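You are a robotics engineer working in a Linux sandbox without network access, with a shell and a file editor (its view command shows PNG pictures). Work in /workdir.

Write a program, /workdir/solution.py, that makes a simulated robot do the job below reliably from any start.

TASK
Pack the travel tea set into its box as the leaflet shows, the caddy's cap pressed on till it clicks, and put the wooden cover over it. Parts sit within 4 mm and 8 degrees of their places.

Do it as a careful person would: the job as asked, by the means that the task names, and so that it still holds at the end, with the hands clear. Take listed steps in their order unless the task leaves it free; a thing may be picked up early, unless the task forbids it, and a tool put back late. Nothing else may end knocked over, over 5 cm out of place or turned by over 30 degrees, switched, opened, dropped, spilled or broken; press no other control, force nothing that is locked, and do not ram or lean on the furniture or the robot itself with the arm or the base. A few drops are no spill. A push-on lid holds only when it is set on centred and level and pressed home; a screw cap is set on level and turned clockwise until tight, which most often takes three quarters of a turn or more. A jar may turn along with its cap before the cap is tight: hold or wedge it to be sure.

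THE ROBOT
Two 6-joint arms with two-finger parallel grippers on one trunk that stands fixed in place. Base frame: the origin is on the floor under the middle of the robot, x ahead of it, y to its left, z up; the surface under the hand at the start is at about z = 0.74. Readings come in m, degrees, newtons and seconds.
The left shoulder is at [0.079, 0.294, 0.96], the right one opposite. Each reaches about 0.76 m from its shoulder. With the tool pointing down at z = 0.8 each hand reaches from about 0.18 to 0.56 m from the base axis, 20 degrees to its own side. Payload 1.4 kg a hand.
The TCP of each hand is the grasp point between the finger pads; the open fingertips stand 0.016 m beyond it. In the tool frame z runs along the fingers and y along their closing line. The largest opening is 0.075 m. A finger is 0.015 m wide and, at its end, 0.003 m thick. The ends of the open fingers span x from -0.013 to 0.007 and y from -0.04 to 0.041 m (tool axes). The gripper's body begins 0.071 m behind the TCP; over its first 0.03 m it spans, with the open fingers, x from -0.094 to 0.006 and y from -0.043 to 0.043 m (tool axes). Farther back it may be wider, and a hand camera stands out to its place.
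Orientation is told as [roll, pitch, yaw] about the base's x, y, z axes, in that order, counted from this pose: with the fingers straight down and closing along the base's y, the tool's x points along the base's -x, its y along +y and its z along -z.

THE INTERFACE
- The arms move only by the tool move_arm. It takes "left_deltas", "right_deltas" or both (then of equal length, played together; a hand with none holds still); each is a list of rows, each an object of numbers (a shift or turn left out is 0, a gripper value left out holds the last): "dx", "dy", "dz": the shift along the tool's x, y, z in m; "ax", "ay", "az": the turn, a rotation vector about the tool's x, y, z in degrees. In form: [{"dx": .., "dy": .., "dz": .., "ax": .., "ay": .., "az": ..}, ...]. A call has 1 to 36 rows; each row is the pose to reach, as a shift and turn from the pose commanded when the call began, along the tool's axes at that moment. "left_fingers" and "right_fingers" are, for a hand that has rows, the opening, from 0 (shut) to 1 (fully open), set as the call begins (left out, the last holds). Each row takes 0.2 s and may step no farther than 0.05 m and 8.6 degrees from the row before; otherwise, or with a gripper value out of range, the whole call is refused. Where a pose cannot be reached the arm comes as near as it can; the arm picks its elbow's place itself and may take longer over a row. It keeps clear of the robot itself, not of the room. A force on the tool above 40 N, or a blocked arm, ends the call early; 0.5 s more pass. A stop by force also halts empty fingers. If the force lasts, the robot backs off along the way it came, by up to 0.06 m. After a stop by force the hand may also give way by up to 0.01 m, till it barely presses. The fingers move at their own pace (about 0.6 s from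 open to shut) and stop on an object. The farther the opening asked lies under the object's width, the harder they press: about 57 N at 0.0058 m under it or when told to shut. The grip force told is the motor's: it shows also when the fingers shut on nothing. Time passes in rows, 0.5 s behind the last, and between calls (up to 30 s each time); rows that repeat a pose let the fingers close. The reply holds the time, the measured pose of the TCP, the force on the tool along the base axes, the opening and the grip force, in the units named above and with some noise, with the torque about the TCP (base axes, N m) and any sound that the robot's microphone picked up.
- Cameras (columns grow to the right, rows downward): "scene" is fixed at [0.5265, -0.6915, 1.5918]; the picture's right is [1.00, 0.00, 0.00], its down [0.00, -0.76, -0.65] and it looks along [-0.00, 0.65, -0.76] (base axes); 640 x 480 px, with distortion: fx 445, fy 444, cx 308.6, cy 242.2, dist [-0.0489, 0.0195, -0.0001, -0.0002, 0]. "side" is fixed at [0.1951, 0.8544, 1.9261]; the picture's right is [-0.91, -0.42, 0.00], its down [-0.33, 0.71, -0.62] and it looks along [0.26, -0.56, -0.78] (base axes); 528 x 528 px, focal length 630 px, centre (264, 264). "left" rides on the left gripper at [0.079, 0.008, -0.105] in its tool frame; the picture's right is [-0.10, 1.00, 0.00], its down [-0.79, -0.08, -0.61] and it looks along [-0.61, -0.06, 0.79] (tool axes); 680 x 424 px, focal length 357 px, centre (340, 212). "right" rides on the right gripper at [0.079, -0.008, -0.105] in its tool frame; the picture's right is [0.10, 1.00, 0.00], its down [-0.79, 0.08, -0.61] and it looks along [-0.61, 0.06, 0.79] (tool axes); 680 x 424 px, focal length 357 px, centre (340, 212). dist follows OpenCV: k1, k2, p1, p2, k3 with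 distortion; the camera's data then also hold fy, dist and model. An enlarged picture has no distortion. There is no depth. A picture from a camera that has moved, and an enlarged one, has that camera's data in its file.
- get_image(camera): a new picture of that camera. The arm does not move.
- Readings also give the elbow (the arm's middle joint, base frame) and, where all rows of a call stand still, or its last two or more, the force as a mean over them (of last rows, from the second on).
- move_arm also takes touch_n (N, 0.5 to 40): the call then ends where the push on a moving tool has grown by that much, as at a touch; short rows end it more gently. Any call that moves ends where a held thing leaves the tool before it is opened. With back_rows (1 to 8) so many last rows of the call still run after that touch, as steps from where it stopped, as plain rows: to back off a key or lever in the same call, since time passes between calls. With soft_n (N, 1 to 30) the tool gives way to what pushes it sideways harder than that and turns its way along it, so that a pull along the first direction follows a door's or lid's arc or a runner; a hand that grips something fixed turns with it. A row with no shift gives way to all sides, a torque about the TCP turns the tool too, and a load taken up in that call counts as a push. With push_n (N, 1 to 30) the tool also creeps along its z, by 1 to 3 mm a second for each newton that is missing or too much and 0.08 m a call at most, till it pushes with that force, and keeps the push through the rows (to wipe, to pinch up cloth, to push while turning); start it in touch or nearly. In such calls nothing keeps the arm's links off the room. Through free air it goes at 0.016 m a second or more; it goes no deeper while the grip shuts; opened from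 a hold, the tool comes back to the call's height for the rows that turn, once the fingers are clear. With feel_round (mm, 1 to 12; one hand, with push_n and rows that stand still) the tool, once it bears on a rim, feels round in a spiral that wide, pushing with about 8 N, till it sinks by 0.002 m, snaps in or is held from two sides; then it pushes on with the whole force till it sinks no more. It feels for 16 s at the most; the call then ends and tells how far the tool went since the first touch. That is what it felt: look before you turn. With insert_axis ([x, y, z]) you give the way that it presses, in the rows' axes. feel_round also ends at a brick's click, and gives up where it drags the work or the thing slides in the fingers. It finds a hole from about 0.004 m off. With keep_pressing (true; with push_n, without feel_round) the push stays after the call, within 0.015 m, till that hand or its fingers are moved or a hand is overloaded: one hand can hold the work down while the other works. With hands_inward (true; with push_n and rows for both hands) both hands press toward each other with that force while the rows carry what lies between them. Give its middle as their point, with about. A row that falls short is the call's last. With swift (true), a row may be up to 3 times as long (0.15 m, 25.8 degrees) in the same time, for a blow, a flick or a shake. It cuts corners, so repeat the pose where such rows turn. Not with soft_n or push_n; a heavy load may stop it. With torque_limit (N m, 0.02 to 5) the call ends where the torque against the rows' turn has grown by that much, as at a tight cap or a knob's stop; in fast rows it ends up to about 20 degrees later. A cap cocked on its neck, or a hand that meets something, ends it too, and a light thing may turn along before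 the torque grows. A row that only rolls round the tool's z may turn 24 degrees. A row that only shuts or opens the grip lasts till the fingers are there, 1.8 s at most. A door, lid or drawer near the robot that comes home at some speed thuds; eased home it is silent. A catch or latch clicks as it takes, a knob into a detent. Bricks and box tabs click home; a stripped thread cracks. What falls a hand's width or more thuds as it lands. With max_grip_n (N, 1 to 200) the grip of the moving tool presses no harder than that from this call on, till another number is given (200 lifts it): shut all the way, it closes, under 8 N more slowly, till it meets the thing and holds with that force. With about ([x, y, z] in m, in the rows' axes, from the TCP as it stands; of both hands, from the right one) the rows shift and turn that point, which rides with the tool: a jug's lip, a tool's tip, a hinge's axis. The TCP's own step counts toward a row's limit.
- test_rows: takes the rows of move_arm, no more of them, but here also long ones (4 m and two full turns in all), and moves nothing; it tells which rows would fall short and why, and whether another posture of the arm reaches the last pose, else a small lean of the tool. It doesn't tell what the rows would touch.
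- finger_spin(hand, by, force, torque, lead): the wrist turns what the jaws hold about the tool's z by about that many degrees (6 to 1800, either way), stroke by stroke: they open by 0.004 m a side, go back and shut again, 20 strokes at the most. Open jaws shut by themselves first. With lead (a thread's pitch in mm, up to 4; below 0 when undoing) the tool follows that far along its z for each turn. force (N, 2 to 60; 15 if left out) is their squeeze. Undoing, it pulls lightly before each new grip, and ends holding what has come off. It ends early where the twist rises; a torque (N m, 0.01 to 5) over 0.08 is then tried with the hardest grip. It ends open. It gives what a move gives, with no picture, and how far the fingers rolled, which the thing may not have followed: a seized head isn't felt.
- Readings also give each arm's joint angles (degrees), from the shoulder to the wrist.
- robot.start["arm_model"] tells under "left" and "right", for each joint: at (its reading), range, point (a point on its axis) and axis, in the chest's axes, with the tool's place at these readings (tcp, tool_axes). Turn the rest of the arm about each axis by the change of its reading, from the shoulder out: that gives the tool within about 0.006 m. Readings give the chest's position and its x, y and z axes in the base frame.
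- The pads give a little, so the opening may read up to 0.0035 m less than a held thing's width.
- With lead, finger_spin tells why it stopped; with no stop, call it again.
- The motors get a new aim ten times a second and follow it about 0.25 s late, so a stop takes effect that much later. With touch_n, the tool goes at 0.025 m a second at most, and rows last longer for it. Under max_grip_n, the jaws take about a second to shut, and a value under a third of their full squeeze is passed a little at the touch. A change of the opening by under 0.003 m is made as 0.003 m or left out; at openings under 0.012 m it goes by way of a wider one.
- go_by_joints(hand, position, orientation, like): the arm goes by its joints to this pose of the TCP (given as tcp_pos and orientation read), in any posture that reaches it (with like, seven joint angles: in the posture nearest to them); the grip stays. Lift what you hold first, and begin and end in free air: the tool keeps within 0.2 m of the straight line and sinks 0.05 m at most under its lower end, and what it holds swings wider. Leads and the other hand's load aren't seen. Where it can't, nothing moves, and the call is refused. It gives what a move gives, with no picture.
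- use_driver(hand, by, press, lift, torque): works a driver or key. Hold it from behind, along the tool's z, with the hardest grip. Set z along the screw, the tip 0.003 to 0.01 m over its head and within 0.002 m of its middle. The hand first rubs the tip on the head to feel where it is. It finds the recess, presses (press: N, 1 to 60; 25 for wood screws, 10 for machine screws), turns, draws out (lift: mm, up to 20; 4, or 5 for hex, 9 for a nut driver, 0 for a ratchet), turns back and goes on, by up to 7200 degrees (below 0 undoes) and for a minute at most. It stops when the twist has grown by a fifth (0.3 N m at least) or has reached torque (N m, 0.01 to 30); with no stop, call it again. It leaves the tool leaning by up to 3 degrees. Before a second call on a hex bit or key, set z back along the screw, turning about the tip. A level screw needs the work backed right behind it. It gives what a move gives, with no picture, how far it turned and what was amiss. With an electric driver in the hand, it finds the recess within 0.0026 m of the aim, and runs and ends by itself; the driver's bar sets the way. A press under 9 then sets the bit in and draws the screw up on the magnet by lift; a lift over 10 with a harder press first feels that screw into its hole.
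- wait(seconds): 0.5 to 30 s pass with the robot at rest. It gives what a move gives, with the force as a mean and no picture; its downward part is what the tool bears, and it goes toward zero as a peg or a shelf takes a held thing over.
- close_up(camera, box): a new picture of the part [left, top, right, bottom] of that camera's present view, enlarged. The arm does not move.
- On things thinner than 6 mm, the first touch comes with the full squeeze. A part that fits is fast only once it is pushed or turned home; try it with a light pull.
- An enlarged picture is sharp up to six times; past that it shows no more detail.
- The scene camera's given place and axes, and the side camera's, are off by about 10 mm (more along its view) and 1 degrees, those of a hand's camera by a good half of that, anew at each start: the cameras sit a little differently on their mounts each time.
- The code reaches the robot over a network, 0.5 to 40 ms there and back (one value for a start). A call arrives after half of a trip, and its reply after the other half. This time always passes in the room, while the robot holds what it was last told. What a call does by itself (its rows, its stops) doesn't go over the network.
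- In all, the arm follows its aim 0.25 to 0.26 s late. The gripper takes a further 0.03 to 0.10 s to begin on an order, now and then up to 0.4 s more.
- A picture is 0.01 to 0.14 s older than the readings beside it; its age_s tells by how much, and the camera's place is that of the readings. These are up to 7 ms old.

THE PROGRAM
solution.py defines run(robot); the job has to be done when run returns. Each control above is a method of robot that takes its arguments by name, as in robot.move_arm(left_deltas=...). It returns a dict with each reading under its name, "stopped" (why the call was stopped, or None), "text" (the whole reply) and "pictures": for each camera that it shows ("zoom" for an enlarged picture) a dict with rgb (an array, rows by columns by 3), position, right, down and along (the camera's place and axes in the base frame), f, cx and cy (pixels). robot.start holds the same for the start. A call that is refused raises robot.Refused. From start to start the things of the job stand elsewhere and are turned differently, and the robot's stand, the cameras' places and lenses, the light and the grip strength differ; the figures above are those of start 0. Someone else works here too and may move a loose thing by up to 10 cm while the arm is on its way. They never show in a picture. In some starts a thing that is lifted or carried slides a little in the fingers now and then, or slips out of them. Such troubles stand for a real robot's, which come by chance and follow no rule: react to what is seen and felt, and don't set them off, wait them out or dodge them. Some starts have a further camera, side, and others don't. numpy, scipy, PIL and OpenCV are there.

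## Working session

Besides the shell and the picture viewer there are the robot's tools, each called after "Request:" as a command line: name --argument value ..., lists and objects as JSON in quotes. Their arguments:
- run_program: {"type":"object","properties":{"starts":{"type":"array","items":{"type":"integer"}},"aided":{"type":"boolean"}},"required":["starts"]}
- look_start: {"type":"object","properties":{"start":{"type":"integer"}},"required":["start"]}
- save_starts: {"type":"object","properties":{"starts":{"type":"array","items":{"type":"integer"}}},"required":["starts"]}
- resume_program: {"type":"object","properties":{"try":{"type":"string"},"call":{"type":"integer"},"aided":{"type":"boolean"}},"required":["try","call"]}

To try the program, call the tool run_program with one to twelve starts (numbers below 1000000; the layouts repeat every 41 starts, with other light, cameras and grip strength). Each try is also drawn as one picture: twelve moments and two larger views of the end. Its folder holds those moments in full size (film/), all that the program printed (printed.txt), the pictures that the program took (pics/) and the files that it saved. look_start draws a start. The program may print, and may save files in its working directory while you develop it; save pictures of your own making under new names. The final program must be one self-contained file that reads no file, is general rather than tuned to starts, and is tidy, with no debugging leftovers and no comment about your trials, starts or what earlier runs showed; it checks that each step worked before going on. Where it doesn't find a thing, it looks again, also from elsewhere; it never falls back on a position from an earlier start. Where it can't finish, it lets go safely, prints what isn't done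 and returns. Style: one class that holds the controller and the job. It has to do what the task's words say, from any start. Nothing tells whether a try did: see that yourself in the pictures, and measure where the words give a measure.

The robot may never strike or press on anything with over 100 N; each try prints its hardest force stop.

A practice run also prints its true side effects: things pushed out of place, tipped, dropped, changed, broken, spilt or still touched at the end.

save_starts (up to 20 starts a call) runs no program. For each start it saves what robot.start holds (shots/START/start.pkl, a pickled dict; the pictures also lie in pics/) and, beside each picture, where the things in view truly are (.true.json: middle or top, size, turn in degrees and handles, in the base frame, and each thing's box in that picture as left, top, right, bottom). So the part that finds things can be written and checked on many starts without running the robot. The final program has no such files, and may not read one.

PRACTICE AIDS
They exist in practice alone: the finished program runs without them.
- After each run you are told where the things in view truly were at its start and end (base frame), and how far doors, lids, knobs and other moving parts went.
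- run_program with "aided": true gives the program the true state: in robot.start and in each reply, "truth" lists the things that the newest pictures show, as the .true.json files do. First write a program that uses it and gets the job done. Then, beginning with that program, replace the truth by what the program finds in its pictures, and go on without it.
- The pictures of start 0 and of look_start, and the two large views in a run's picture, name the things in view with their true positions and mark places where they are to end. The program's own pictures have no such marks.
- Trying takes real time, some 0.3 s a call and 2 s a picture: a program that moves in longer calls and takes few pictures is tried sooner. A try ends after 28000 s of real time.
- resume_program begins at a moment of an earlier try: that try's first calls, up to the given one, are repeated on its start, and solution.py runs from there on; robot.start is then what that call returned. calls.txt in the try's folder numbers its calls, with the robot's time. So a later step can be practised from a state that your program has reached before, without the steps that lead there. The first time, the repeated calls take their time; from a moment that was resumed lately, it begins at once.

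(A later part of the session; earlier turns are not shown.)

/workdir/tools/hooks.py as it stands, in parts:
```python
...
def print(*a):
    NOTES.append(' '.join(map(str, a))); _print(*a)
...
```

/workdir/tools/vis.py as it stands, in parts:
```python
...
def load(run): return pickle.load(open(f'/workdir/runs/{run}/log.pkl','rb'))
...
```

Request:
run_program --starts '[71,74,75,76,79,28,42,48,56,50,43,45]' --aided true

```text
start 71: the program ran to its end; ended at 628 s after 318 calls; force stops 0; side effects: none; picture: runs/031_start71/film.png
truly, at the start (base frame, m): tea set box middle [0.459, -0.072, 0.756], turned -92.0 degrees; green brewing bowl middle [0.506, -0.455, 0.769], turned 0.0 degrees; green bowl lid middle [0.5, 0.246, 0.758], turned 3.0 degrees; brown sharing jug middle [0.491, 0.338, 0.775], turned -87.0 degrees; green china cup middle [0.501, 0.154, 0.76], turned 3.0 degrees; green china cup middle [0.401, 0.331, 0.76], turned 3.0 degrees; green china cup middle [0.404, 0.241, 0.76], turned 3.0 degrees; green china cup middle [0.411, 0.152, 0.76], turned 3.0 degrees; red tea caddy middle [0.5, -0.273, 0.774], turned 0.0 degrees; bamboo cup tongs middle [0.415, -0.365, 0.752], turned -86.0 degrees; wooden box cover middle [0.682, -0.07, 0.801], turned -93.0 degrees; gold caddy cap middle [0.502, -0.36, 0.752], turned 0.0 degrees; cream tea tray middle [0.464, 0.244, 0.747], turned -87.0 degrees; cream tea tray middle [0.47, -0.365, 0.747], turned -90.0 degrees
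truly, at the end (base frame, m): tea set box middle [0.459, -0.072, 0.756], turned -92.0 degrees; green brewing bowl middle [0.501, 0.004, 0.777], turned 47.0 degrees; green bowl lid middle [0.502, 0.004, 0.81], turned -24.0 degrees; brown sharing jug middle [0.497, -0.074, 0.783], turned -92.0 degrees; green china cup middle [0.421, 0.01, 0.778], turned -10.0 degrees; green china cup middle [0.42, 0.01, 0.798], turned -34.0 degrees; green china cup middle [0.421, 0.01, 0.788], turned -22.0 degrees; green china cup middle [0.42, 0.01, 0.768], turned -10.0 degrees; red tea caddy middle [0.495, -0.157, 0.782], turned 14.0 degrees; bamboo cup tongs middle [0.412, -0.106, 0.774], turned -92.0 degrees; wooden box cover middle [0.46, -0.072, 0.813], turned -92.0 degrees; gold caddy cap middle [0.495, -0.157, 0.811], turned 26.0 degrees; cream tea tray middle [0.47, -0.365, 0.747], turned -90.0 degrees; cream tea tray middle [0.464, 0.244, 0.747], turned -87.0 degrees; green t-shirt middle [0.523, 0.568, 0.746], its own corners (two of the hem, then the upper outer ends) [[0.681, 0.617, 0.749], [0.68, 0.524, 0.75], [0.578, 0.47, 0.75], [0.578, 0.667, 0.737]], the middle of its top edge [0.706, 0.571, 0.742], 27% lying open; striped towel middle [0.484, -0.631, 0.755], its own corners [[0.614, -0.596, 0.741], [0.363, -0.529, 0.741], [0.366, -0.736, 0.741], [0.618, -0.723, 0.744]], 34% lying open
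   [277] !! move_arm ['stopped in row 4 (right hand): the held thing left the tool; the commanded pose is now the measured one']
Trying again, as the right arm stopped: stopped in row 4 (right hand): the held thing left the tool; the commanded pose is now the measured one.
  (at call 277)
   [278] !! go_by_joints []
VERDICT OK 
real 1203 cpu 124 sim 627.9 calls 317

start 74: the program ran to its end; ended at 518 s after 281 calls; force stops 0; side effects: none; picture: runs/031_start74/film.png
truly, at the start (base frame, m): tea set box middle [0.51, -0.01, 0.756], turned -90.0 degrees; green brewing bowl middle [0.559, -0.4, 0.769], turned 3.0 degrees; green bowl lid middle [0.557, 0.285, 0.758], turned -1.0 degrees; brown sharing jug middle [0.554, 0.377, 0.775], turned -91.0 degrees; green china cup middle [0.552, 0.193, 0.76], turned -1.0 degrees; green china cup middle [0.464, 0.376, 0.76], turned -1.0 degrees; green china cup middle [0.461, 0.286, 0.76], turned -1.0 degrees; green china cup middle [0.462, 0.196, 0.76], turned -1.0 degrees; red tea caddy middle [0.544, -0.218, 0.774], turned 3.0 degrees; bamboo cup tongs middle [0.464, -0.314, 0.752], turned -83.0 degrees; wooden box cover middle [0.748, -0.024, 0.801], turned -89.0 degrees; gold caddy cap middle [0.55, -0.305, 0.752], turned 3.0 degrees; cream tea tray middle [0.521, 0.285, 0.747], turned -91.0 degrees; cream tea tray middle [0.518, -0.312, 0.747], turned -87.0 degrees
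truly, at the end (base frame, m): tea set box middle [0.51, -0.01, 0.756], turned -90.0 degrees; green brewing bowl middle [0.549, 0.067, 0.777], turned 57.0 degrees; green bowl lid middle [0.55, 0.067, 0.81], turned -27.0 degrees; brown sharing jug middle [0.548, -0.011, 0.783], turned -90.0 degrees; green china cup middle [0.468, 0.071, 0.768], turned -18.0 degrees; green china cup middle [0.468, 0.071, 0.798], turned -41.0 degrees; green china cup middle [0.468, 0.071, 0.788], turned -30.0 degrees; green china cup middle [0.469, 0.071, 0.778], turned -26.0 degrees; red tea caddy middle [0.551, -0.092, 0.782], turned 10.0 degrees; bamboo cup tongs middle [0.464, -0.047, 0.774], turned -89.0 degrees; wooden box cover middle [0.511, -0.008, 0.813], turned -90.0 degrees; gold caddy cap middle [0.551, -0.092, 0.811], turned 31.0 degrees; cream tea tray middle [0.519, -0.311, 0.747], turned -87.0 degrees; striped towel middle [0.534, -0.581, 0.755], its own corners [[0.664, -0.546, 0.741], [0.413, -0.479, 0.741], [0.416, -0.686, 0.741], [0.668, -0.673, 0.744]], 34% lying open; cream tea tray middle [0.521, 0.285, 0.747], turned -91.0 degrees; green t-shirt middle [0.573, 0.618, 0.746], its own corners (two of the hem, then the upper outer ends) [[0.731, 0.667, 0.749], [0.73, 0.574, 0.748], [0.628, 0.52, 0.75], [0.628, 0.717, 0.737]], the middle of its top edge [0.756, 0.621, 0.742], 27% lying open
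VERDICT OK 
real 992 cpu 93 sim 517.7 calls 280

start 75: the program ran to its end; ended at 568 s after 297 calls; force stops 0; side effects: none; picture: runs/031_start75/film.png
truly, at the start (base frame, m): tea set box middle [0.46, -0.06, 0.756], turned -90.0 degrees; green brewing bowl middle [0.508, -0.444, 0.769], turned 0.0 degrees; green bowl lid middle [0.506, 0.245, 0.758], turned 0.0 degrees; brown sharing jug middle [0.502, 0.337, 0.775], turned -90.0 degrees; green china cup middle [0.502, 0.153, 0.76], turned 0.0 degrees; green china cup middle [0.412, 0.335, 0.76], turned 0.0 degrees; green china cup middle [0.41, 0.245, 0.76], turned 0.0 degrees; green china cup middle [0.412, 0.155, 0.76], turned 0.0 degrees; red tea caddy middle [0.503, -0.262, 0.774], turned 0.0 degrees; bamboo cup tongs middle [0.417, -0.354, 0.752], turned -86.0 degrees; wooden box cover middle [0.699, -0.084, 0.801], turned -94.0 degrees; gold caddy cap middle [0.504, -0.349, 0.752], turned 0.0 degrees; cream tea tray middle [0.47, 0.245, 0.747], turned -90.0 degrees; cream tea tray middle [0.472, -0.354, 0.747], turned -90.0 degrees
truly, at the end (base frame, m): tea set box middle [0.46, -0.06, 0.756], turned -90.0 degrees; green brewing bowl middle [0.499, 0.018, 0.777], turned 57.0 degrees; green bowl lid middle [0.5, 0.017, 0.81], turned -24.0 degrees; brown sharing jug middle [0.499, -0.06, 0.783], turned -90.0 degrees; green china cup middle [0.416, 0.024, 0.768], turned -21.0 degrees; green china cup middle [0.416, 0.023, 0.798], turned -43.0 degrees; green china cup middle [0.416, 0.023, 0.788], turned -29.0 degrees; green china cup middle [0.416, 0.023, 0.778], turned -23.0 degrees; red tea caddy middle [0.5, -0.143, 0.782], turned 17.0 degrees; bamboo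 cup tongs middle [0.413, -0.096, 0.774], turned -90.0 degrees; wooden box cover middle [0.459, -0.061, 0.813], turned -90.0 degrees; gold caddy cap middle [0.5, -0.143, 0.811], turned 31.0 degrees; cream tea tray middle [0.472, -0.354, 0.747], turned -90.0 degrees; striped towel middle [0.484, -0.631, 0.755], its own corners [[0.614, -0.596, 0.741], [0.363, -0.529, 0.741], [0.366, -0.736, 0.741], [0.618, -0.723, 0.744]], 34% lying open; green t-shirt middle [0.523, 0.568, 0.746], its own corners (two of the hem, then the upper outer ends) [[0.681, 0.617, 0.749], [0.68, 0.524, 0.749], [0.578, 0.47, 0.75], [0.578, 0.667, 0.737]], the middle of its top edge [0.706, 0.571, 0.742], 27% lying open; cream tea tray middle [0.47, 0.245, 0.747], turned -90.0 degrees
VERDICT OK 
real 1143 cpu 104 sim 567.9 calls 296

start 76: the program ran to its end; ended at 598 s after 320 calls; force stops 0; side effects: none; picture: runs/031_start76/film.png
truly, at the start (base frame, m): tea set box middle [0.51, -0.06, 0.756], turned -90.0 degrees; green brewing bowl middle [0.557, -0.444, 0.769], turned 2.0 degrees; green bowl lid middle [0.551, 0.259, 0.758], turned 6.0 degrees; brown sharing jug middle [0.538, 0.35, 0.775], turned -84.0 degrees; green china cup middle [0.556, 0.167, 0.76], turned 6.0 degrees; green china cup middle [0.448, 0.339, 0.76], turned 6.0 degrees; green china cup middle [0.455, 0.249, 0.76], turned 6.0 degrees; green china cup middle [0.467, 0.16, 0.76], turned 6.0 degrees; red tea caddy middle [0.545, -0.263, 0.774], turned 2.0 degrees; bamboo cup tongs middle [0.463, -0.357, 0.752], turned -84.0 degrees; wooden box cover middle [0.759, -0.085, 0.801], turned -88.0 degrees; gold caddy cap middle [0.55, -0.35, 0.752], turned 2.0 degrees; cream tea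 tray middle [0.515, 0.255, 0.747], turned -84.0 degrees; cream tea tray middle [0.518, -0.356, 0.747], turned -88.0 degrees
truly, at the end (base frame, m): tea set box middle [0.51, -0.06, 0.756], turned -90.0 degrees; green brewing bowl middle [0.55, 0.019, 0.777], turned 47.0 degrees; green bowl lid middle [0.549, 0.019, 0.81], turned -16.0 degrees; brown sharing jug middle [0.551, -0.062, 0.783], turned -89.0 degrees; green china cup middle [0.469, 0.02, 0.778], turned -20.0 degrees; green china cup middle [0.468, 0.02, 0.798], turned -31.0 degrees; green china cup middle [0.469, 0.019, 0.788], turned -20.0 degrees; red tea caddy middle [0.552, -0.142, 0.782], turned 9.0 degrees; bamboo cup tongs middle [0.464, -0.096, 0.774], turned -90.0 degrees; wooden box cover middle [0.512, -0.059, 0.813], turned -90.0 degrees; gold caddy cap middle [0.552, -0.142, 0.811], turned 26.0 degrees; cream tea tray middle [0.518, -0.355, 0.747], turned -88.0 degrees; striped towel middle [0.534, -0.631, 0.755], its own corners [[0.664, -0.596, 0.741], [0.413, -0.529, 0.741], [0.416, -0.736, 0.741], [0.668, -0.723, 0.744]], 34% lying open; cream tea tray middle [0.515, 0.255, 0.747], turned -84.0 degrees; green t-shirt middle [0.573, 0.568, 0.746], its own corners (two of the hem, then the upper outer ends) [[0.731, 0.617, 0.749], [0.73, 0.524, 0.747], [0.628, 0.47, 0.75], [0.628, 0.667, 0.737]], the middle of its top edge [0.756, 0.571, 0.742], 27% lying open
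Trying again, as the jug isn't where it was.
  (at call 100)
VERDICT FAIL cup unseen; cup [ 2. -2. 10.] tilt 0 yaw 0; cup [ 2. -3. 10.] tilt 0 yaw 0; cup [ 1. -2. 10.] tilt 0 yaw 0
real 1124 cpu 105 sim 597.9 calls 319

start 79: the program ran to its end; ended at 526 s after 280 calls; force stops 0; side effects: none; picture: runs/031_start79/film.png
truly, at the start (base frame, m): tea set box middle [0.463, -0.066, 0.756], turned -94.0 degrees; green brewing bowl middle [0.511, -0.452, 0.769], turned 0.0 degrees; green bowl lid middle [0.502, 0.238, 0.758], turned 1.0 degrees; brown sharing jug middle [0.496, 0.33, 0.775], turned -89.0 degrees; green china cup middle [0.5, 0.146, 0.76], turned 1.0 degrees; green china cup middle [0.406, 0.326, 0.76], turned 1.0 degrees; green china cup middle [0.406, 0.236, 0.76], turned 1.0 degrees; green china cup middle [0.41, 0.146, 0.76], turned 1.0 degrees; red tea caddy middle [0.505, -0.27, 0.774], turned 0.0 degrees; bamboo cup tongs middle [0.42, -0.362, 0.752], turned -86.0 degrees; wooden box cover middle [0.707, -0.055, 0.801], turned -90.0 degrees; gold caddy cap middle [0.507, -0.357, 0.752], turned 0.0 degrees; cream tea tray middle [0.475, -0.362, 0.747], turned -90.0 degrees; cream tea tray middle [0.466, 0.237, 0.747], turned -89.0 degrees
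truly, at the end (base frame, m): tea set box middle [0.463, -0.066, 0.756], turned -94.0 degrees; green brewing bowl middle [0.508, 0.009, 0.777], turned 50.0 degrees; green bowl lid middle [0.509, 0.009, 0.81], turned -22.0 degrees; brown sharing jug middle [0.502, -0.069, 0.783], turned -93.0 degrees; green china cup middle [0.428, 0.017, 0.768], turned -9.0 degrees; green china cup middle [0.428, 0.018, 0.798], turned -37.0 degrees; green china cup middle [0.427, 0.018, 0.788], turned -26.0 degrees; green china cup middle [0.428, 0.018, 0.778], turned -17.0 degrees; red tea caddy middle [0.499, -0.152, 0.782], turned 16.0 degrees; bamboo cup tongs middle [0.417, -0.098, 0.774], turned -93.0 degrees; wooden box cover middle [0.465, -0.065, 0.813], turned -94.0 degrees; gold caddy cap middle [0.499, -0.152, 0.811], turned 28.0 degrees; cream tea tray middle [0.475, -0.362, 0.747], turned -90.0 degrees; green t-shirt middle [0.523, 0.568, 0.746], its own corners (two of the hem, then the upper outer ends) [[0.681, 0.617, 0.749], [0.68, 0.524, 0.75], [0.578, 0.47, 0.75], [0.578, 0.667, 0.737]], the middle of its top edge [0.706, 0.571, 0.742], 27% lying open; striped towel middle [0.484, -0.631, 0.755], its own corners [[0.614, -0.596, 0.741], [0.363, -0.529, 0.741], [0.366, -0.736, 0.741], [0.618, -0.723, 0.744]], 34% lying open; cream tea tray middle [0.466, 0.237, 0.747], turned -89.0 degrees
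VERDICT OK 
real 1057 cpu 99 sim 525.7 calls 279

start 28: the program ran to its end; ended at 542 s after 288 calls; force stops 0; side effects: none; picture: runs/031_start28/film.png
truly, at the start (base frame, m): tea set box middle [0.462, -0.056, 0.756], turned -91.0 degrees; green brewing bowl middle [0.506, -0.455, 0.769], turned 0.0 degrees; green bowl lid middle [0.506, 0.245, 0.758], turned 0.0 degrees; brown sharing jug middle [0.502, 0.337, 0.775], turned -90.0 degrees; green china cup middle [0.502, 0.153, 0.76], turned 0.0 degrees; green china cup middle [0.412, 0.335, 0.76], turned 0.0 degrees; green china cup middle [0.41, 0.245, 0.76], turned 0.0 degrees; green china cup middle [0.412, 0.155, 0.76], turned 0.0 degrees; red tea caddy middle [0.5, -0.273, 0.774], turned 0.0 degrees; bamboo cup tongs middle [0.415, -0.365, 0.752], turned -86.0 degrees; wooden box cover middle [0.685, -0.052, 0.801], turned -92.0 degrees; gold caddy cap middle [0.502, -0.36, 0.752], turned 0.0 degrees; cream tea tray middle [0.47, -0.365, 0.747], turned -90.0 degrees; cream tea tray middle [0.47, 0.245, 0.747], turned -90.0 degrees; striped towel middle [0.484, -0.631, 0.755], its own corners [[0.614, -0.596, 0.741], [0.363, -0.529, 0.741], [0.366, -0.736, 0.741], [0.618, -0.723, 0.744]], 34% lying open
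truly, at the end (base frame, m): tea set box middle [0.462, -0.056, 0.756], turned -91.0 degrees; green brewing bowl middle [0.503, 0.022, 0.777], turned 61.0 degrees; green bowl lid middle [0.503, 0.021, 0.81], turned -25.0 degrees; brown sharing jug middle [0.501, -0.057, 0.783], turned -91.0 degrees; green china cup middle [0.42, 0.027, 0.768], turned -22.0 degrees; green china cup middle [0.42, 0.028, 0.798], turned -40.0 degrees; green china cup middle [0.42, 0.027, 0.788], turned -28.0 degrees; green china cup middle [0.42, 0.027, 0.778], turned -14.0 degrees; red tea caddy middle [0.499, -0.139, 0.782], turned 9.0 degrees; bamboo cup tongs middle [0.414, -0.091, 0.774], turned -91.0 degrees; wooden box cover middle [0.461, -0.057, 0.813], turned -91.0 degrees; gold caddy cap middle [0.499, -0.139, 0.811], turned 22.0 degrees; cream tea tray middle [0.47, -0.365, 0.747], turned -90.0 degrees; striped towel middle [0.484, -0.631, 0.755], its own corners [[0.614, -0.596, 0.741], [0.363, -0.529, 0.741], [0.366, -0.736, 0.741], [0.618, -0.723, 0.744]], 34% lying open; green t-shirt middle [0.523, 0.568, 0.746], its own corners (two of the hem, then the upper outer ends) [[0.681, 0.617, 0.749], [0.68, 0.524, 0.747], [0.578, 0.47, 0.75], [0.578, 0.667, 0.737]], the middle of its top edge [0.706, 0.571, 0.742], 27% lying open; cream tea tray middle [0.47, 0.245, 0.747], turned -90.0 degrees
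VERDICT OK 
real 1048 cpu 102 sim 541.5 calls 287

start 42: the program ran to its end; ended at 538 s after 286 calls; force stops 0; side effects: none; picture: runs/031_start42/film.png
truly, at the start (base frame, m): tea set box middle [0.47, -0.106, 0.756], turned -88.0 degrees; green brewing bowl middle [0.506, -0.505, 0.769], turned 0.0 degrees; green bowl lid middle [0.501, 0.215, 0.758], turned 5.0 degrees; brown sharing jug middle [0.488, 0.306, 0.775], turned -85.0 degrees; green china cup middle [0.506, 0.123, 0.76], turned 5.0 degrees; green china cup middle [0.399, 0.295, 0.76], turned 5.0 degrees; green china cup middle [0.405, 0.206, 0.76], turned 5.0 degrees; green china cup middle [0.416, 0.116, 0.76], turned 5.0 degrees; red tea caddy middle [0.5, -0.323, 0.774], turned 0.0 degrees; bamboo cup tongs middle [0.415, -0.415, 0.752], turned -86.0 degrees; wooden box cover middle [0.702, -0.109, 0.801], turned -81.0 degrees; gold caddy cap middle [0.502, -0.41, 0.752], turned 0.0 degrees; green t-shirt middle [0.523, 0.518, 0.746], its own corners (two of the hem, then the upper outer ends) [[0.681, 0.567, 0.749], [0.68, 0.474, 0.749], [0.578, 0.42, 0.75], [0.578, 0.617, 0.737]], the middle of its top edge [0.706, 0.521, 0.742], 27% lying open; cream tea tray middle [0.465, 0.211, 0.747], turned -85.0 degrees; cream tea tray middle [0.47, -0.415, 0.747], turned -90.0 degrees
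truly, at the end (base frame, m): tea set box middle [0.47, -0.106, 0.756], turned -88.0 degrees; green brewing bowl middle [0.508, -0.027, 0.777], turned 54.0 degrees; green bowl lid middle [0.509, -0.027, 0.81], turned -30.0 degrees; brown sharing jug middle [0.509, -0.106, 0.783], turned -88.0 degrees; green china cup middle [0.425, -0.027, 0.778], turned -15.0 degrees; green china cup middle [0.425, -0.026, 0.798], turned -39.0 degrees; green china cup middle [0.425, -0.026, 0.788], turned -27.0 degrees; green china cup middle [0.425, -0.026, 0.768], turned -3.0 degrees; red tea caddy middle [0.511, -0.188, 0.782], turned 14.0 degrees; bamboo cup tongs middle [0.426, -0.142, 0.774], turned -88.0 degrees; wooden box cover middle [0.469, -0.107, 0.813], turned -88.0 degrees; gold caddy cap middle [0.511, -0.188, 0.811], turned 30.0 degrees; cream tea tray middle [0.47, -0.415, 0.747], turned -90.0 degrees; green t-shirt middle [0.523, 0.518, 0.746], its own corners (two of the hem, then the upper outer ends) [[0.681, 0.567, 0.749], [0.68, 0.474, 0.749], [0.578, 0.42, 0.75], [0.578, 0.617, 0.737]], the middle of its top edge [0.706, 0.521, 0.742], 27% lying open; cream tea tray middle [0.465, 0.211, 0.747], turned -85.0 degrees; striped towel middle [0.484, -0.681, 0.755], its own corners [[0.614, -0.646, 0.741], [0.363, -0.579, 0.741], [0.366, -0.786, 0.741], [0.618, -0.773, 0.744]], 34% lying open
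VERDICT OK 
real 1028 cpu 98 sim 538.1 calls 285

start 48: the program ran to its end; ended at 559 s after 291 calls; force stops 0; side effects: none; picture: runs/031_start48/film.png
truly, at the start (base frame, m): tea set box middle [0.508, -0.112, 0.756], turned -89.0 degrees; green brewing bowl middle [0.553, -0.508, 0.769], turned -1.0 degrees; green bowl lid middle [0.555, 0.198, 0.758], turned 4.0 degrees; brown sharing jug middle [0.545, 0.289, 0.775], turned -86.0 degrees; green china cup middle [0.556, 0.106, 0.76], turned 4.0 degrees; green china cup middle [0.455, 0.282, 0.76], turned 4.0 degrees; green china cup middle [0.459, 0.192, 0.76], turned 4.0 degrees; green china cup middle [0.466, 0.102, 0.76], turned 4.0 degrees; red tea caddy middle [0.55, -0.326, 0.774], turned -1.0 degrees; bamboo cup tongs middle [0.463, -0.416, 0.752], turned -87.0 degrees; wooden box cover middle [0.74, -0.111, 0.801], turned -97.0 degrees; gold caddy cap middle [0.55, -0.413, 0.752], turned -1.0 degrees; cream tea tray middle [0.518, -0.418, 0.747], turned -91.0 degrees; green t-shirt middle [0.573, 0.518, 0.746], its own corners (two of the hem, then the upper outer ends) [[0.731, 0.567, 0.749], [0.73, 0.474, 0.747], [0.628, 0.42, 0.75], [0.628, 0.617, 0.737]], the middle of its top edge [0.756, 0.521, 0.742], 27% lying open; cream tea tray middle [0.519, 0.196, 0.747], turned -86.0 degrees
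truly, at the end (base frame, m): tea set box middle [0.508, -0.112, 0.756], turned -89.0 degrees; green brewing bowl middle [0.548, -0.033, 0.777], turned 58.0 degrees; green bowl lid middle [0.548, -0.032, 0.81], turned -22.0 degrees; brown sharing jug middle [0.547, -0.112, 0.783], turned -89.0 degrees; green china cup middle [0.465, -0.031, 0.778], turned -18.0 degrees; green china cup middle [0.465, -0.031, 0.798], turned -38.0 degrees; green china cup middle [0.465, -0.031, 0.788], turned -26.0 degrees; green china cup middle [0.465, -0.03, 0.768], turned -4.0 degrees; red tea caddy middle [0.548, -0.194, 0.782], turned 17.0 degrees; bamboo cup tongs middle [0.461, -0.147, 0.774], turned -90.0 degrees; wooden box cover middle [0.51, -0.111, 0.813], turned -90.0 degrees; gold caddy cap middle [0.548, -0.194, 0.811], turned 23.0 degrees; cream tea tray middle [0.519, -0.417, 0.747], turned -91.0 degrees; green t-shirt middle [0.573, 0.518, 0.746], its own corners (two of the hem, then the upper outer ends) [[0.731, 0.567, 0.749], [0.73, 0.474, 0.747], [0.628, 0.42, 0.75], [0.628, 0.617, 0.737]], the middle of its top edge [0.756, 0.521, 0.742], 27% lying open; striped towel middle [0.534, -0.681, 0.755], its own corners [[0.664, -0.646, 0.741], [0.413, -0.579, 0.741], [0.416, -0.786, 0.741], [0.668, -0.773, 0.744]], 34% lying open; cream tea tray middle [0.519, 0.195, 0.747], turned -86.0 degrees
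   [285] !! move_arm ["right hand out of reach, approached as far as the arm can: row 1 (row 1: the arm can't take that pose from this posture; short by 0.0 m and 3.0 degree"]
   [287] !! go_by_joints []
VERDICT OK 
real 1120 cpu 106 sim 559.1 calls 290

start 56: the program ran to its end; ended at 580 s after 300 calls; force stops 0; side effects: none; picture: runs/031_start56/film.png
truly, at the start (base frame, m): tea set box middle [0.465, -0.168, 0.756], turned -89.0 degrees; green brewing bowl middle [0.506, -0.555, 0.769], turned 0.0 degrees; green bowl lid middle [0.507, 0.133, 0.758], turned 1.0 degrees; brown sharing jug middle [0.502, 0.225, 0.775], turned -89.0 degrees; green china cup middle [0.504, 0.041, 0.76], turned 1.0 degrees; green china cup middle [0.413, 0.222, 0.76], turned 1.0 degrees; green china cup middle [0.411, 0.132, 0.76], turned 1.0 degrees; green china cup middle [0.414, 0.042, 0.76], turned 1.0 degrees; red tea caddy middle [0.5, -0.373, 0.774], turned 0.0 degrees; bamboo cup tongs middle [0.415, -0.465, 0.752], turned -86.0 degrees; wooden box cover middle [0.696, -0.16, 0.801], turned -93.0 degrees; gold caddy cap middle [0.502, -0.46, 0.752], turned 0.0 degrees; cream tea tray middle [0.47, -0.465, 0.747], turned -90.0 degrees; green t-shirt middle [0.523, 0.468, 0.746], its own corners (two of the hem, then the upper outer ends) [[0.681, 0.517, 0.749], [0.68, 0.424, 0.749], [0.578, 0.37, 0.75], [0.578, 0.567, 0.737]], the middle of its top edge [0.706, 0.471, 0.742], 27% lying open; cream tea tray middle [0.471, 0.132, 0.747], turned -89.0 degrees
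truly, at the end (base frame, m): tea set box middle [0.465, -0.168, 0.756], turned -89.0 degrees; green brewing bowl middle [0.505, -0.087, 0.777], turned 50.0 degrees; green bowl lid middle [0.505, -0.089, 0.81], turned -36.0 degrees; brown sharing jug middle [0.504, -0.169, 0.783], turned -89.0 degrees; green china cup middle [0.42, -0.088, 0.768], turned -19.0 degrees; green china cup middle [0.421, -0.088, 0.798], turned -40.0 degrees; green china cup middle [0.421, -0.088, 0.788], turned -18.0 degrees; green china cup middle [0.42, -0.088, 0.778], turned 5.0 degrees; red tea caddy middle [0.507, -0.25, 0.782], turned 11.0 degrees; bamboo cup tongs middle [0.421, -0.204, 0.774], turned -89.0 degrees; wooden box cover middle [0.465, -0.17, 0.813], turned -89.0 degrees; gold caddy cap middle [0.507, -0.25, 0.811], turned 28.0 degrees; cream tea tray middle [0.47, -0.465, 0.747], turned -90.0 degrees; green t-shirt middle [0.523, 0.468, 0.746], its own corners (two of the hem, then the upper outer ends) [[0.681, 0.517, 0.749], [0.68, 0.424, 0.749], [0.578, 0.37, 0.75], [0.578, 0.567, 0.737]], the middle of its top edge [0.706, 0.471, 0.742], 27% lying open; striped towel middle [0.484, -0.731, 0.755], its own corners [[0.614, -0.696, 0.741], [0.363, -0.629, 0.741], [0.366, -0.836, 0.741], [0.618, -0.823, 0.744]], 34% lying open; cream tea tray middle [0.471, 0.132, 0.747], turned -89.0 degrees
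Trying again, as the cup isn't where it was.
  (at call 160)
VERDICT OK 
real 1060 cpu 103 sim 580.1 calls 299

start 50: the program ran to its end; ended at 569 s after 296 calls; force stops 0; side effects: none; picture: runs/031_start50/film.png
truly, at the start (base frame, m): tea set box middle [0.46, -0.01, 0.756], turned -90.0 degrees; green brewing bowl middle [0.516, -0.396, 0.769], turned 2.0 degrees; green bowl lid middle [0.505, 0.32, 0.758], turned 6.0 degrees; brown sharing jug middle [0.491, 0.411, 0.775], turned -84.0 degrees; green china cup middle [0.511, 0.228, 0.76], turned 6.0 degrees; green china cup middle [0.401, 0.399, 0.76], turned 6.0 degrees; green china cup middle [0.409, 0.309, 0.76], turned 6.0 degrees; green china cup middle [0.421, 0.22, 0.76], turned 6.0 degrees; red tea caddy middle [0.504, -0.214, 0.774], turned 2.0 degrees; bamboo cup tongs middle [0.422, -0.309, 0.752], turned -84.0 degrees; wooden box cover middle [0.667, -0.003, 0.801], turned -86.0 degrees; gold caddy cap middle [0.509, -0.301, 0.752], turned 2.0 degrees; cream tea tray middle [0.477, -0.307, 0.747], turned -88.0 degrees; striped towel middle [0.484, -0.581, 0.755], its own corners [[0.614, -0.546, 0.741], [0.363, -0.479, 0.741], [0.366, -0.686, 0.741], [0.618, -0.673, 0.744]], 34% lying open; cream tea tray middle [0.469, 0.316, 0.747], turned -84.0 degrees
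truly, at the end (base frame, m): tea set box middle [0.46, -0.01, 0.756], turned -90.0 degrees; green brewing bowl middle [0.499, 0.068, 0.777], turned 56.0 degrees; green bowl lid middle [0.5, 0.068, 0.81], turned -21.0 degrees; brown sharing jug middle [0.502, -0.012, 0.783], turned -85.0 degrees; green china cup middle [0.419, 0.071, 0.778], turned -32.0 degrees; green china cup middle [0.419, 0.072, 0.798], turned -48.0 degrees; green china cup middle [0.419, 0.072, 0.788], turned -32.0 degrees; green china cup middle [0.419, 0.071, 0.768], turned -8.0 degrees; red tea caddy middle [0.499, -0.093, 0.782], turned 9.0 degrees; bamboo cup tongs middle [0.415, -0.045, 0.774], turned -91.0 degrees; wooden box cover middle [0.461, -0.009, 0.813], turned -90.0 degrees; gold caddy cap middle [0.499, -0.093, 0.811], turned 22.0 degrees; cream tea tray middle [0.469, 0.316, 0.747], turned -84.0 degrees; striped towel middle [0.484, -0.581, 0.755], its own corners [[0.614, -0.546, 0.741], [0.363, -0.479, 0.741], [0.366, -0.686, 0.741], [0.618, -0.673, 0.744]], 34% lying open; cream tea tray middle [0.477, -0.307, 0.747], turned -88.0 degrees; green t-shirt middle [0.523, 0.618, 0.746], its own corners (two of the hem, then the upper outer ends) [[0.681, 0.667, 0.749], [0.68, 0.574, 0.749], [0.578, 0.52, 0.75], [0.578, 0.717, 0.737]], the middle of its top edge [0.706, 0.621, 0.742], 27% lying open
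VERDICT OK jug [2. 0. 0.] tilt 0 yaw 5.0
real 1101 cpu 109 sim 568.9 calls 295

start 43: the program ran to its end; ended at 529 s after 282 calls; force stops 0; side effects: none; picture: runs/031_start43/film.png
truly, at the start (base frame, m): tea set box middle [0.511, -0.063, 0.756], turned -90.0 degrees; green brewing bowl middle [0.556, -0.455, 0.769], turned 0.0 degrees; green bowl lid middle [0.556, 0.245, 0.758], turned 0.0 degrees; brown sharing jug middle [0.552, 0.337, 0.775], turned -90.0 degrees; green china cup middle [0.552, 0.153, 0.76], turned 0.0 degrees; green china cup middle [0.462, 0.335, 0.76], turned 0.0 degrees; green china cup middle [0.46, 0.245, 0.76], turned 0.0 degrees; green china cup middle [0.462, 0.155, 0.76], turned 0.0 degrees; red tea caddy middle [0.55, -0.273, 0.774], turned 0.0 degrees; bamboo cup tongs middle [0.465, -0.365, 0.752], turned -86.0 degrees; wooden box cover middle [0.748, -0.054, 0.801], turned -95.0 degrees; gold caddy cap middle [0.552, -0.36, 0.752], turned 0.0 degrees; cream tea tray middle [0.52, -0.365, 0.747], turned -90.0 degrees; cream tea tray middle [0.52, 0.245, 0.747], turned -90.0 degrees; striped towel middle [0.534, -0.631, 0.755], its own corners [[0.664, -0.596, 0.741], [0.413, -0.529, 0.741], [0.416, -0.736, 0.741], [0.668, -0.723, 0.744]], 34% lying open
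truly, at the end (base frame, m): tea set box middle [0.511, -0.063, 0.756], turned -90.0 degrees; green brewing bowl middle [0.552, 0.015, 0.777], turned 44.0 degrees; green bowl lid middle [0.553, 0.014, 0.81], turned -25.0 degrees; brown sharing jug middle [0.551, -0.064, 0.783], turned -93.0 degrees; green china cup middle [0.469, 0.02, 0.768], turned -23.0 degrees; green china cup middle [0.468, 0.019, 0.798], turned -32.0 degrees; green china cup middle [0.468, 0.018, 0.788], turned -20.0 degrees; green china cup middle [0.469, 0.019, 0.778], turned -20.0 degrees; red tea caddy middle [0.549, -0.146, 0.782], turned 19.0 degrees; bamboo cup tongs middle [0.465, -0.098, 0.774], turned -90.0 degrees; wooden box cover middle [0.512, -0.062, 0.813], turned -90.0 degrees; gold caddy cap middle [0.549, -0.146, 0.811], turned 32.0 degrees; cream tea tray middle [0.52, -0.365, 0.747], turned -90.0 degrees; cream tea tray middle [0.52, 0.245, 0.747], turned -90.0 degrees; green t-shirt middle [0.573, 0.568, 0.746], its own corners (two of the hem, then the upper outer ends) [[0.731, 0.617, 0.749], [0.73, 0.524, 0.747], [0.628, 0.47, 0.75], [0.628, 0.667, 0.737]], the middle of its top edge [0.756, 0.571, 0.742], 27% lying open; striped towel middle [0.534, -0.631, 0.755], its own corners [[0.664, -0.596, 0.741], [0.413, -0.529, 0.741], [0.416, -0.736, 0.741], [0.668, -0.723, 0.744]], 34% lying open
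   [270] !! go_by_joints []
VERDICT OK 
real 1035 cpu 98 sim 529.4 calls 281

start 45: the program ran to its end; ended at 522 s after 279 calls; force stops 0; side effects: none; picture: runs/031_start45/film.png
truly, at the start (base frame, m): tea set box middle [0.467, -0.051, 0.756], turned -93.0 degrees; green brewing bowl middle [0.506, -0.455, 0.769], turned 0.0 degrees; green bowl lid middle [0.506, 0.256, 0.758], turned 5.0 degrees; brown sharing jug middle [0.494, 0.347, 0.775], turned -85.0 degrees; green china cup middle [0.51, 0.164, 0.76], turned 5.0 degrees; green china cup middle [0.404, 0.337, 0.76], turned 5.0 degrees; green china cup middle [0.41, 0.248, 0.76], turned 5.0 degrees; green china cup middle [0.42, 0.158, 0.76], turned 5.0 degrees; red tea caddy middle [0.5, -0.273, 0.774], turned 0.0 degrees; bamboo cup tongs middle [0.415, -0.365, 0.752], turned -86.0 degrees; wooden box cover middle [0.703, -0.062, 0.801], turned -95.0 degrees; gold caddy cap middle [0.502, -0.36, 0.752], turned 0.0 degrees; cream tea tray middle [0.47, 0.253, 0.747], turned -85.0 degrees; cream tea tray middle [0.47, -0.365, 0.747], turned -90.0 degrees; striped towel middle [0.484, -0.631, 0.755], its own corners [[0.614, -0.596, 0.741], [0.363, -0.529, 0.741], [0.366, -0.736, 0.741], [0.618, -0.723, 0.744]], 34% lying open
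truly, at the end (base frame, m): tea set box middle [0.467, -0.051, 0.756], turned -93.0 degrees; green brewing bowl middle [0.513, 0.027, 0.777], turned 46.0 degrees; green bowl lid middle [0.512, 0.026, 0.81], turned -28.0 degrees; brown sharing jug middle [0.507, -0.053, 0.783], turned -93.0 degrees; green china cup middle [0.429, 0.034, 0.778], turned -12.0 degrees; green china cup middle [0.43, 0.034, 0.798], turned -32.0 degrees; green china cup middle [0.429, 0.034, 0.788], turned -20.0 degrees; green china cup middle [0.429, 0.034, 0.768], turned -8.0 degrees; red tea caddy middle [0.502, -0.136, 0.782], turned 10.0 degrees; bamboo cup tongs middle [0.42, -0.084, 0.774], turned -93.0 degrees; wooden box cover middle [0.467, -0.051, 0.813], turned -93.0 degrees; gold caddy cap middle [0.502, -0.136, 0.811], turned 29.0 degrees; cream tea tray middle [0.47, -0.365, 0.747], turned -90.0 degrees; cream tea tray middle [0.47, 0.253, 0.747], turned -85.0 degrees; green t-shirt middle [0.523, 0.568, 0.746], its own corners (two of the hem, then the upper outer ends) [[0.681, 0.617, 0.749], [0.68, 0.524, 0.747], [0.578, 0.47, 0.75], [0.578, 0.667, 0.737]], the middle of its top edge [0.706, 0.571, 0.742], 27% lying open; striped towel middle [0.484, -0.631, 0.755], its own corners [[0.614, -0.596, 0.741], [0.363, -0.529, 0.741], [0.366, -0.736, 0.741], [0.618, -0.723, 0.744]], 34% lying open
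VERDICT OK 
real 999 cpu 97 sim 522.2 calls 278
```

```bash
cd /workdir; cat runs/031_start76/notes.txt | grep -v "  miss" | cut -c1-170; echo; grep -v "  miss" runs/031_start71/notes.txt | tail -22 | cut -c1-200
```

```text
[31] calibrated left 7 rms 0.4 right 7 rms 0.4 true-belief [-2.58 10.34  0.  ] tilt 0 yaw 1.1
[31] step bowl
[59] picked bowl right tilt 29 w 61.4 calls 9 [-0.2 -0.7  0.7 -0.9 -0.1 -0.1]
[68] placed calls 9
[71] seated bowl True [-0.3  0.9  0.1  0.1 -0.  48. ]
[71] step lid
[80] picked lid left tilt 30 w 16.6 calls 9 [-0.8  0.1 -1.3  0.2  0.2  0.1]
[88] placed calls 8
[91] seated lid True [ -0.5   1.    0.   -0.2   0.1 -66.2]
[91] step jug
Trying again, as the jug isn't where it was.
[102] step jug
[116] picked jug left tilt 42 w 53.8 calls 8 [-1.8  2.7 -1.1  0.7  0.4  0.1]
[125] placed calls 9
[131] seated jug True [ 1.1 -1.2 -0.3 -0.   0.  -1. ]
[131] step cup
[139] picked cup left tilt 13 w 48.2 calls 8 [ 0.  -0.   1.8  0.2  0.3 -0.1]
[146] placed calls 7
[149] seated cup True [  1.   -2.4  -0.1  -0.1  -0.  -11.8]
[149] step cup
[157] picked cup left tilt 18 w 48.2 calls 8 [-0.3  0.3  1.6  0.6  0.1 -0. ]
[166] placed calls 9
[169] seated cup True [  0.1   0.1   0.1   0.2   0.2 -11.9]
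[169] step cup
[177] picked cup left tilt 14 w 48.2 calls 8 [-0.   0.4  1.2  0.8  0.2 -0.2]
[184] placed calls 7
[187] seated cup True [-0.  -0.6  0.1  0.1  0.2 -0.1]
[187] step cup
[195] picked cup left tilt 18 w 48.2 calls 8 [-0.7  0.1 -0.5  0.2  0.3  0.1]
[206] placed calls 11
[209] seated cup True [ -0.2   0.3  -0.    0.1  -0.1 -11.8]
[209] step caddy
[218] picked caddy right tilt 14 w 44.6 calls 9 [-0.7 -0.  -0.7 -0.4 -0.7  0.2]
[242] placed calls 24
[245] seated caddy True [ 1.7  0.6 -0.3 -0.   0.2 12.4]
[245] step cap
[253] picked cap right tilt 18 w 44.6 calls 8 [ 1.3  0.1  2.1 -0.2 -0.2 -0.1]
[264] placed calls 11
[269] seated cap True [ 0.6  0.4  0.6 -0.  -0.4  5.9]
[269] step tongs
[277] picked tongs right tilt 14 w 14.7 calls 8 [-0.2  0.2 -0.1 -0.2 -0.2  0.3]
[283] placed calls 6
[286] seated tongs True [-0.5 -1.  -0.2  0.3 -1.   0.1]
[286] step cover
[290] seated tongs True [-1.1 -0.  -0.   0.2  0.2  0.3]
[290] seated cap None [ 0.6  0.4  0.6 -0.  -0.4  5.9]
[292] seated cap True [ 0.7 -1.3  0.8 -0.  -0.4  6. ]
[292] seated cup None [ -0.2   0.3  -0.    0.1  -0.1 -11.8]
[294] seated cup True [ -0.5   0.3   0.    0.    0.  -12. ]
[294] seated lid True [ -0.4   0.1  -0.2   0.5   0.7 -66.4]
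[294] seated jug None [ 1.1 -1.2 -0.3 -0.   0.  -1. ]
[296] seated jug True [ 0.2 -1.4  0.1 -0.7  0.3 -1. ]
[307] picked cover right tilt 72 w 11.0 calls 9 [-28.6  -0.1   4.6   0.1  14.5  -0.5]
[313] placed calls 6
[317] seated cover True [ 0.8  1.9 -0.   0.  -0.1  0.1]
VERDICT FAIL cup unseen; cup [ 2. -2. 10.] tilt 0 yaw 0; cup [ 2. -3. 10.] tilt 0 yaw 0; cup [ 1. -2. 10.] tilt 0 yaw 0

[265] seated cap True [ 0.1 -0.6  0.   0.7 -0.  11.9]
[265] seated jug True [-1.6  0.8 -0.  -0.  -0.1 -0.2]
[265] seated lid True [  1.   -0.6   0.    0.3  -1.4 -72. ]
[265] seated cup True [ -0.    0.    0.    0.2   0.2 -12.3]
[276] picked cover right tilt 55 w 11.5 calls 9 [ 0.4  0.7  1.   0.3 -0.1  0.9]
   [277] !! move_arm ['stopped in row 4 (right hand): the held thing left the tool; the commanded pose is now the measured one']
[277] placed calls 1
Trying again, as the right arm stopped: stopped in row 4 (right hand): the held thing left the tool; the commanded pose is now the measured one.
   [278] !! go_by_joints []
[282] step cover
[288] seated tongs None [-0.9  1.2  0.1  0.8  0.3  0.1]
[290] seated tongs True [-0.8  1.   0.1  0.5  0.7  0.3]
[290] seated cap None [ 0.1 -0.6  0.   0.7 -0.  11.9]
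[292] seated cap True [ 1.2 -2.1  0.2 -0.1  0.1 12. ]
[292] seated jug True [-1.9 -0.  -0.2 -0.8  0.7 -0.2]
[292] seated lid None [  1.   -0.6   0.    0.3  -1.4 -72. ]
[294] seated lid True [  1.1  -1.1   0.    0.4  -0.1 -72. ]
[294] seated cup True [  0.4  -0.6   0.   -0.8  -3.1 -12.3]
[305] picked cover right tilt 60 w 11.2 calls 9 [ 0.3 -0.1  1.7 -0.1 -0.6  0.4]
[311] placed calls 6
[315] seated cover True [-0.3  1.6  0.   0.2  0.  -0.1]
VERDICT OK 
```

View /workdir/runs/031_start76/film.png

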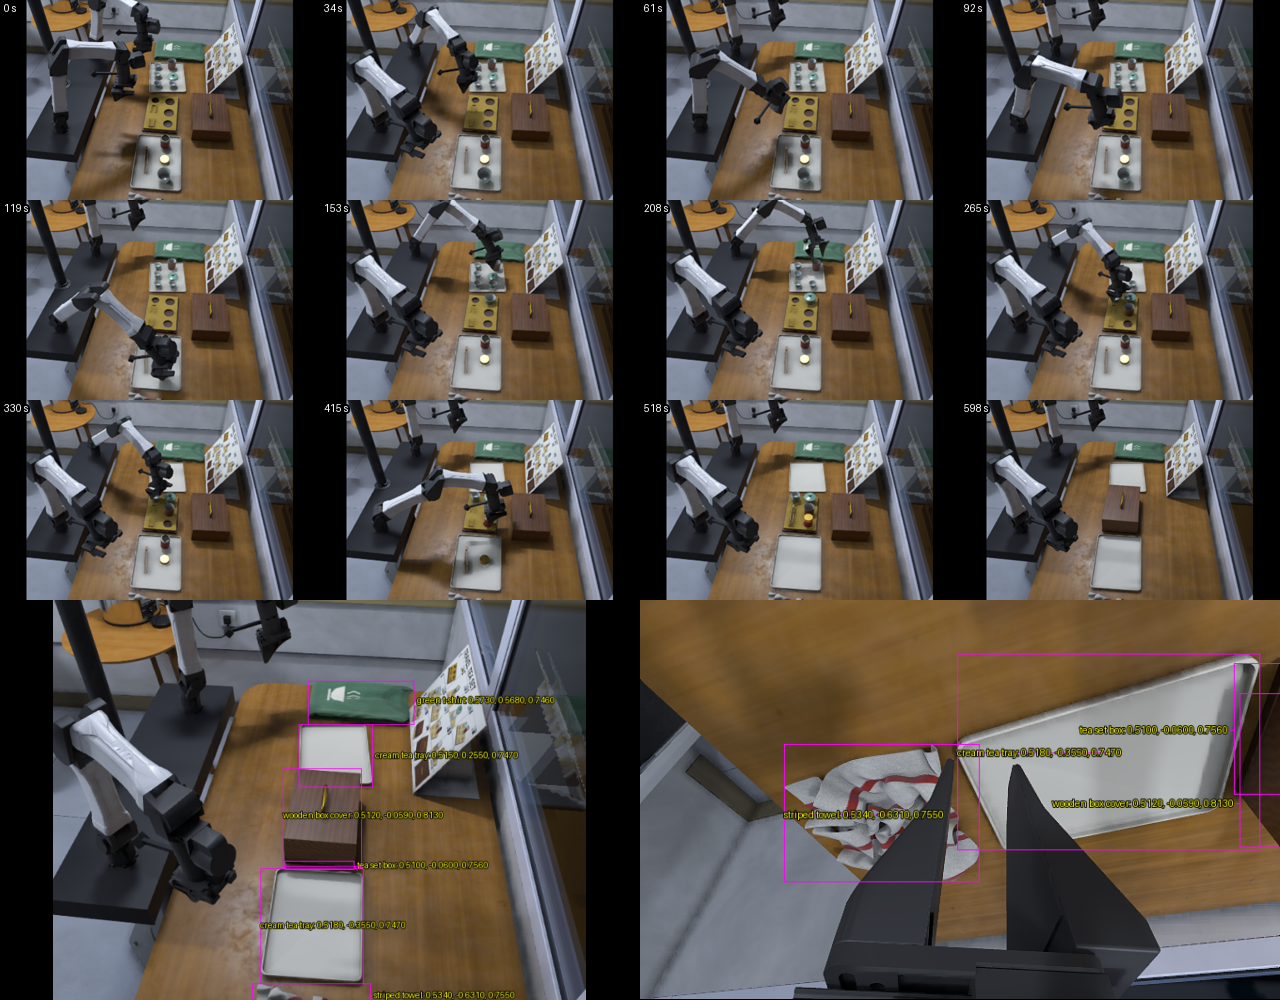

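```bash
cd /workdir/tools; python - <<'E'
import pickle,sys,numpy as np
from types import SimpleNamespace
d=pickle.load(open('../runs/031_start76/dev.pkl','rb'))
last=None
for e in d['log']:
    if e['what']=='call' and e['out'].get('truth'):
        cups=sorted([tuple(t['centre']) for t in e['out']['truth'] if t['name']=='green china cup' and abs(t['centre'][1]-0.02)<0.02 and t['centre'][2]<0.8],key=lambda c:c[2])
        if cups!=last and cups: print(e['n'],cups); last=cups
E
cd ..; for s in 71 74 75 76 79 28 42 48 56 50 43 45; do echo "$s: $(grep 'placed calls' runs/031_start$s/notes.txt | awk '{printf "%s ",$4}')"; done; grep -A14 "picked caddy" runs/031_start76/notes.txt | cut -c1-170
```

```text
142 [(0.467, 0.021, 0.786)]
144 [(0.468, 0.02, 0.777)]
145 [(0.468, 0.02, 0.768)]
164 [(0.468, 0.02, 0.768), (0.467, 0.021, 0.794)]
165 [(0.468, 0.02, 0.768), (0.467, 0.021, 0.786)]
167 [(0.468, 0.02, 0.768), (0.468, 0.02, 0.778)]
183 [(0.468, 0.02, 0.768), (0.468, 0.02, 0.778), (0.469, 0.022, 0.795)]
185 [(0.468, 0.02, 0.768), (0.468, 0.02, 0.778), (0.468, 0.019, 0.788)]
207 [(0.468, 0.02, 0.768), (0.468, 0.02, 0.778), (0.468, 0.019, 0.788), (0.468, 0.019, 0.798)]
312 [(0.468, 0.02, 0.768), (0.469, 0.02, 0.778), (0.469, 0.019, 0.788), (0.468, 0.02, 0.798)]
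71: 9 6 9 7 9 7 7 13 11 7 1 6 
74: 9 7 7 7 7 7 7 9 9 9 6 
75: 7 13 9 7 7 9 9 9 11 12 6 
76: 9 8 9 7 9 7 11 24 11 6 6 
79: 7 6 7 7 7 7 7 9 9 9 6 
28: 7 12 7 7 9 7 9 11 9 9 6 
42: 7 10 11 7 7 7 7 11 9 7 6 
48: 7 8 7 9 7 7 7 9 13 17 6 
56: 9 9 9 7 9 7 7 9 9 9 6 
50: 9 7 15 9 7 7 11 7 9 11 6 
43: 9 6 9 9 9 7 7 7 7 9 7 
45: 9 7 11 7 9 7 7 7 9 7 6 
[218] picked caddy right tilt 14 w 44.6 calls 9 [-0.7 -0.  -0.7 -0.4 -0.7  0.2]
[220]   miss [ 1.3 -0.9 35.2  0.2 -3.4 -0.5] grip [ 1.5  0.1  0.7  0.2 -3.8 -0. ] sag [ 0.  -0.3  0.3 -0.4  0.1 -0. ]
[222]   miss [-0.5 -0.3 12.3 -0.2  0.3  0.3] grip [-0.3 -0.  -0.3  0.2  0.4 -0. ] sag [ 0.  -0.3 -0.3  0.2  0.1  0. ]
[224]   miss [ 1.2 -0.2 17.7 -0.1 -0.3  0.3] grip [ 0.5  0.  -0.  -0.  -0.3  0. ] sag [ 0.  -0.2 -0.4  0.2  0.1  0. ]
[226]   miss [-0.4 -0.3 11.7 -0.4  0.4  0.5] grip [ 0.6  0.  -0.5 -0.1 -0.1 -0. ] sag [ 0.  -0.8  0.1 -0.   0.1  0. ]
[228]   miss [ 0.8 -0.1 18.3 -0.3  0.1  0.3] grip [-0.6 -0.1  0.4 -0.2  0.1 -0. ] sag [ 0.  -0.7  0.1  0.   0.1  0. ]
[231]   miss [ 5.1  0.4 13.9 -0.  -1.2  0.3] grip [-0.   0.1  0.2  0.2 -0.2 -0. ] sag [ 0.  -0.7  0.1  0.   0.1  0. ]
[233]   miss [-1.2 -0.3 14.  -0.1 -0.8  0.4] grip [-0.2  0.  -0.   0.   0.2 -0. ] sag [ 0.  -0.7 -0.1  0.1  0.1  0. ]
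[235]   miss [ 2.  -0.  20.7 -0.3 -1.3  0.3] grip [ 0.2 -0.2  0.2 -0.4 -0.2 -0. ] sag [ 0.  -0.6 -0.1  0.1  0.1  0. ]
[237]   miss [ 1.2 -0.  17.9 -0.1 -1.5  0.4] grip [-0.   0.1  0.   0.2 -0.   0. ] sag [ 0.  -0.6  0.   0.   0.1  0. ]
[239]   miss [ 1.   0.  18.6 -0.1 -1.7  0.4] grip [ 0. -0.  0. -0. -0. -0.] sag [ 0.  -0.6  0.2 -0.1  0.1  0. ]
[242]   miss [ 2.5  0.3  0.8 -0.1 -2.1  0.3] grip [-0.3  0.1 -0.   0.2  0.3  0. ] sag [ 0.  -0.6  0.2 -0.1  0.1  0. ]
[242] placed calls 24
[245] seated caddy True [ 1.7  0.6 -0.3 -0.   0.2 12.4]
[245] step cap
```

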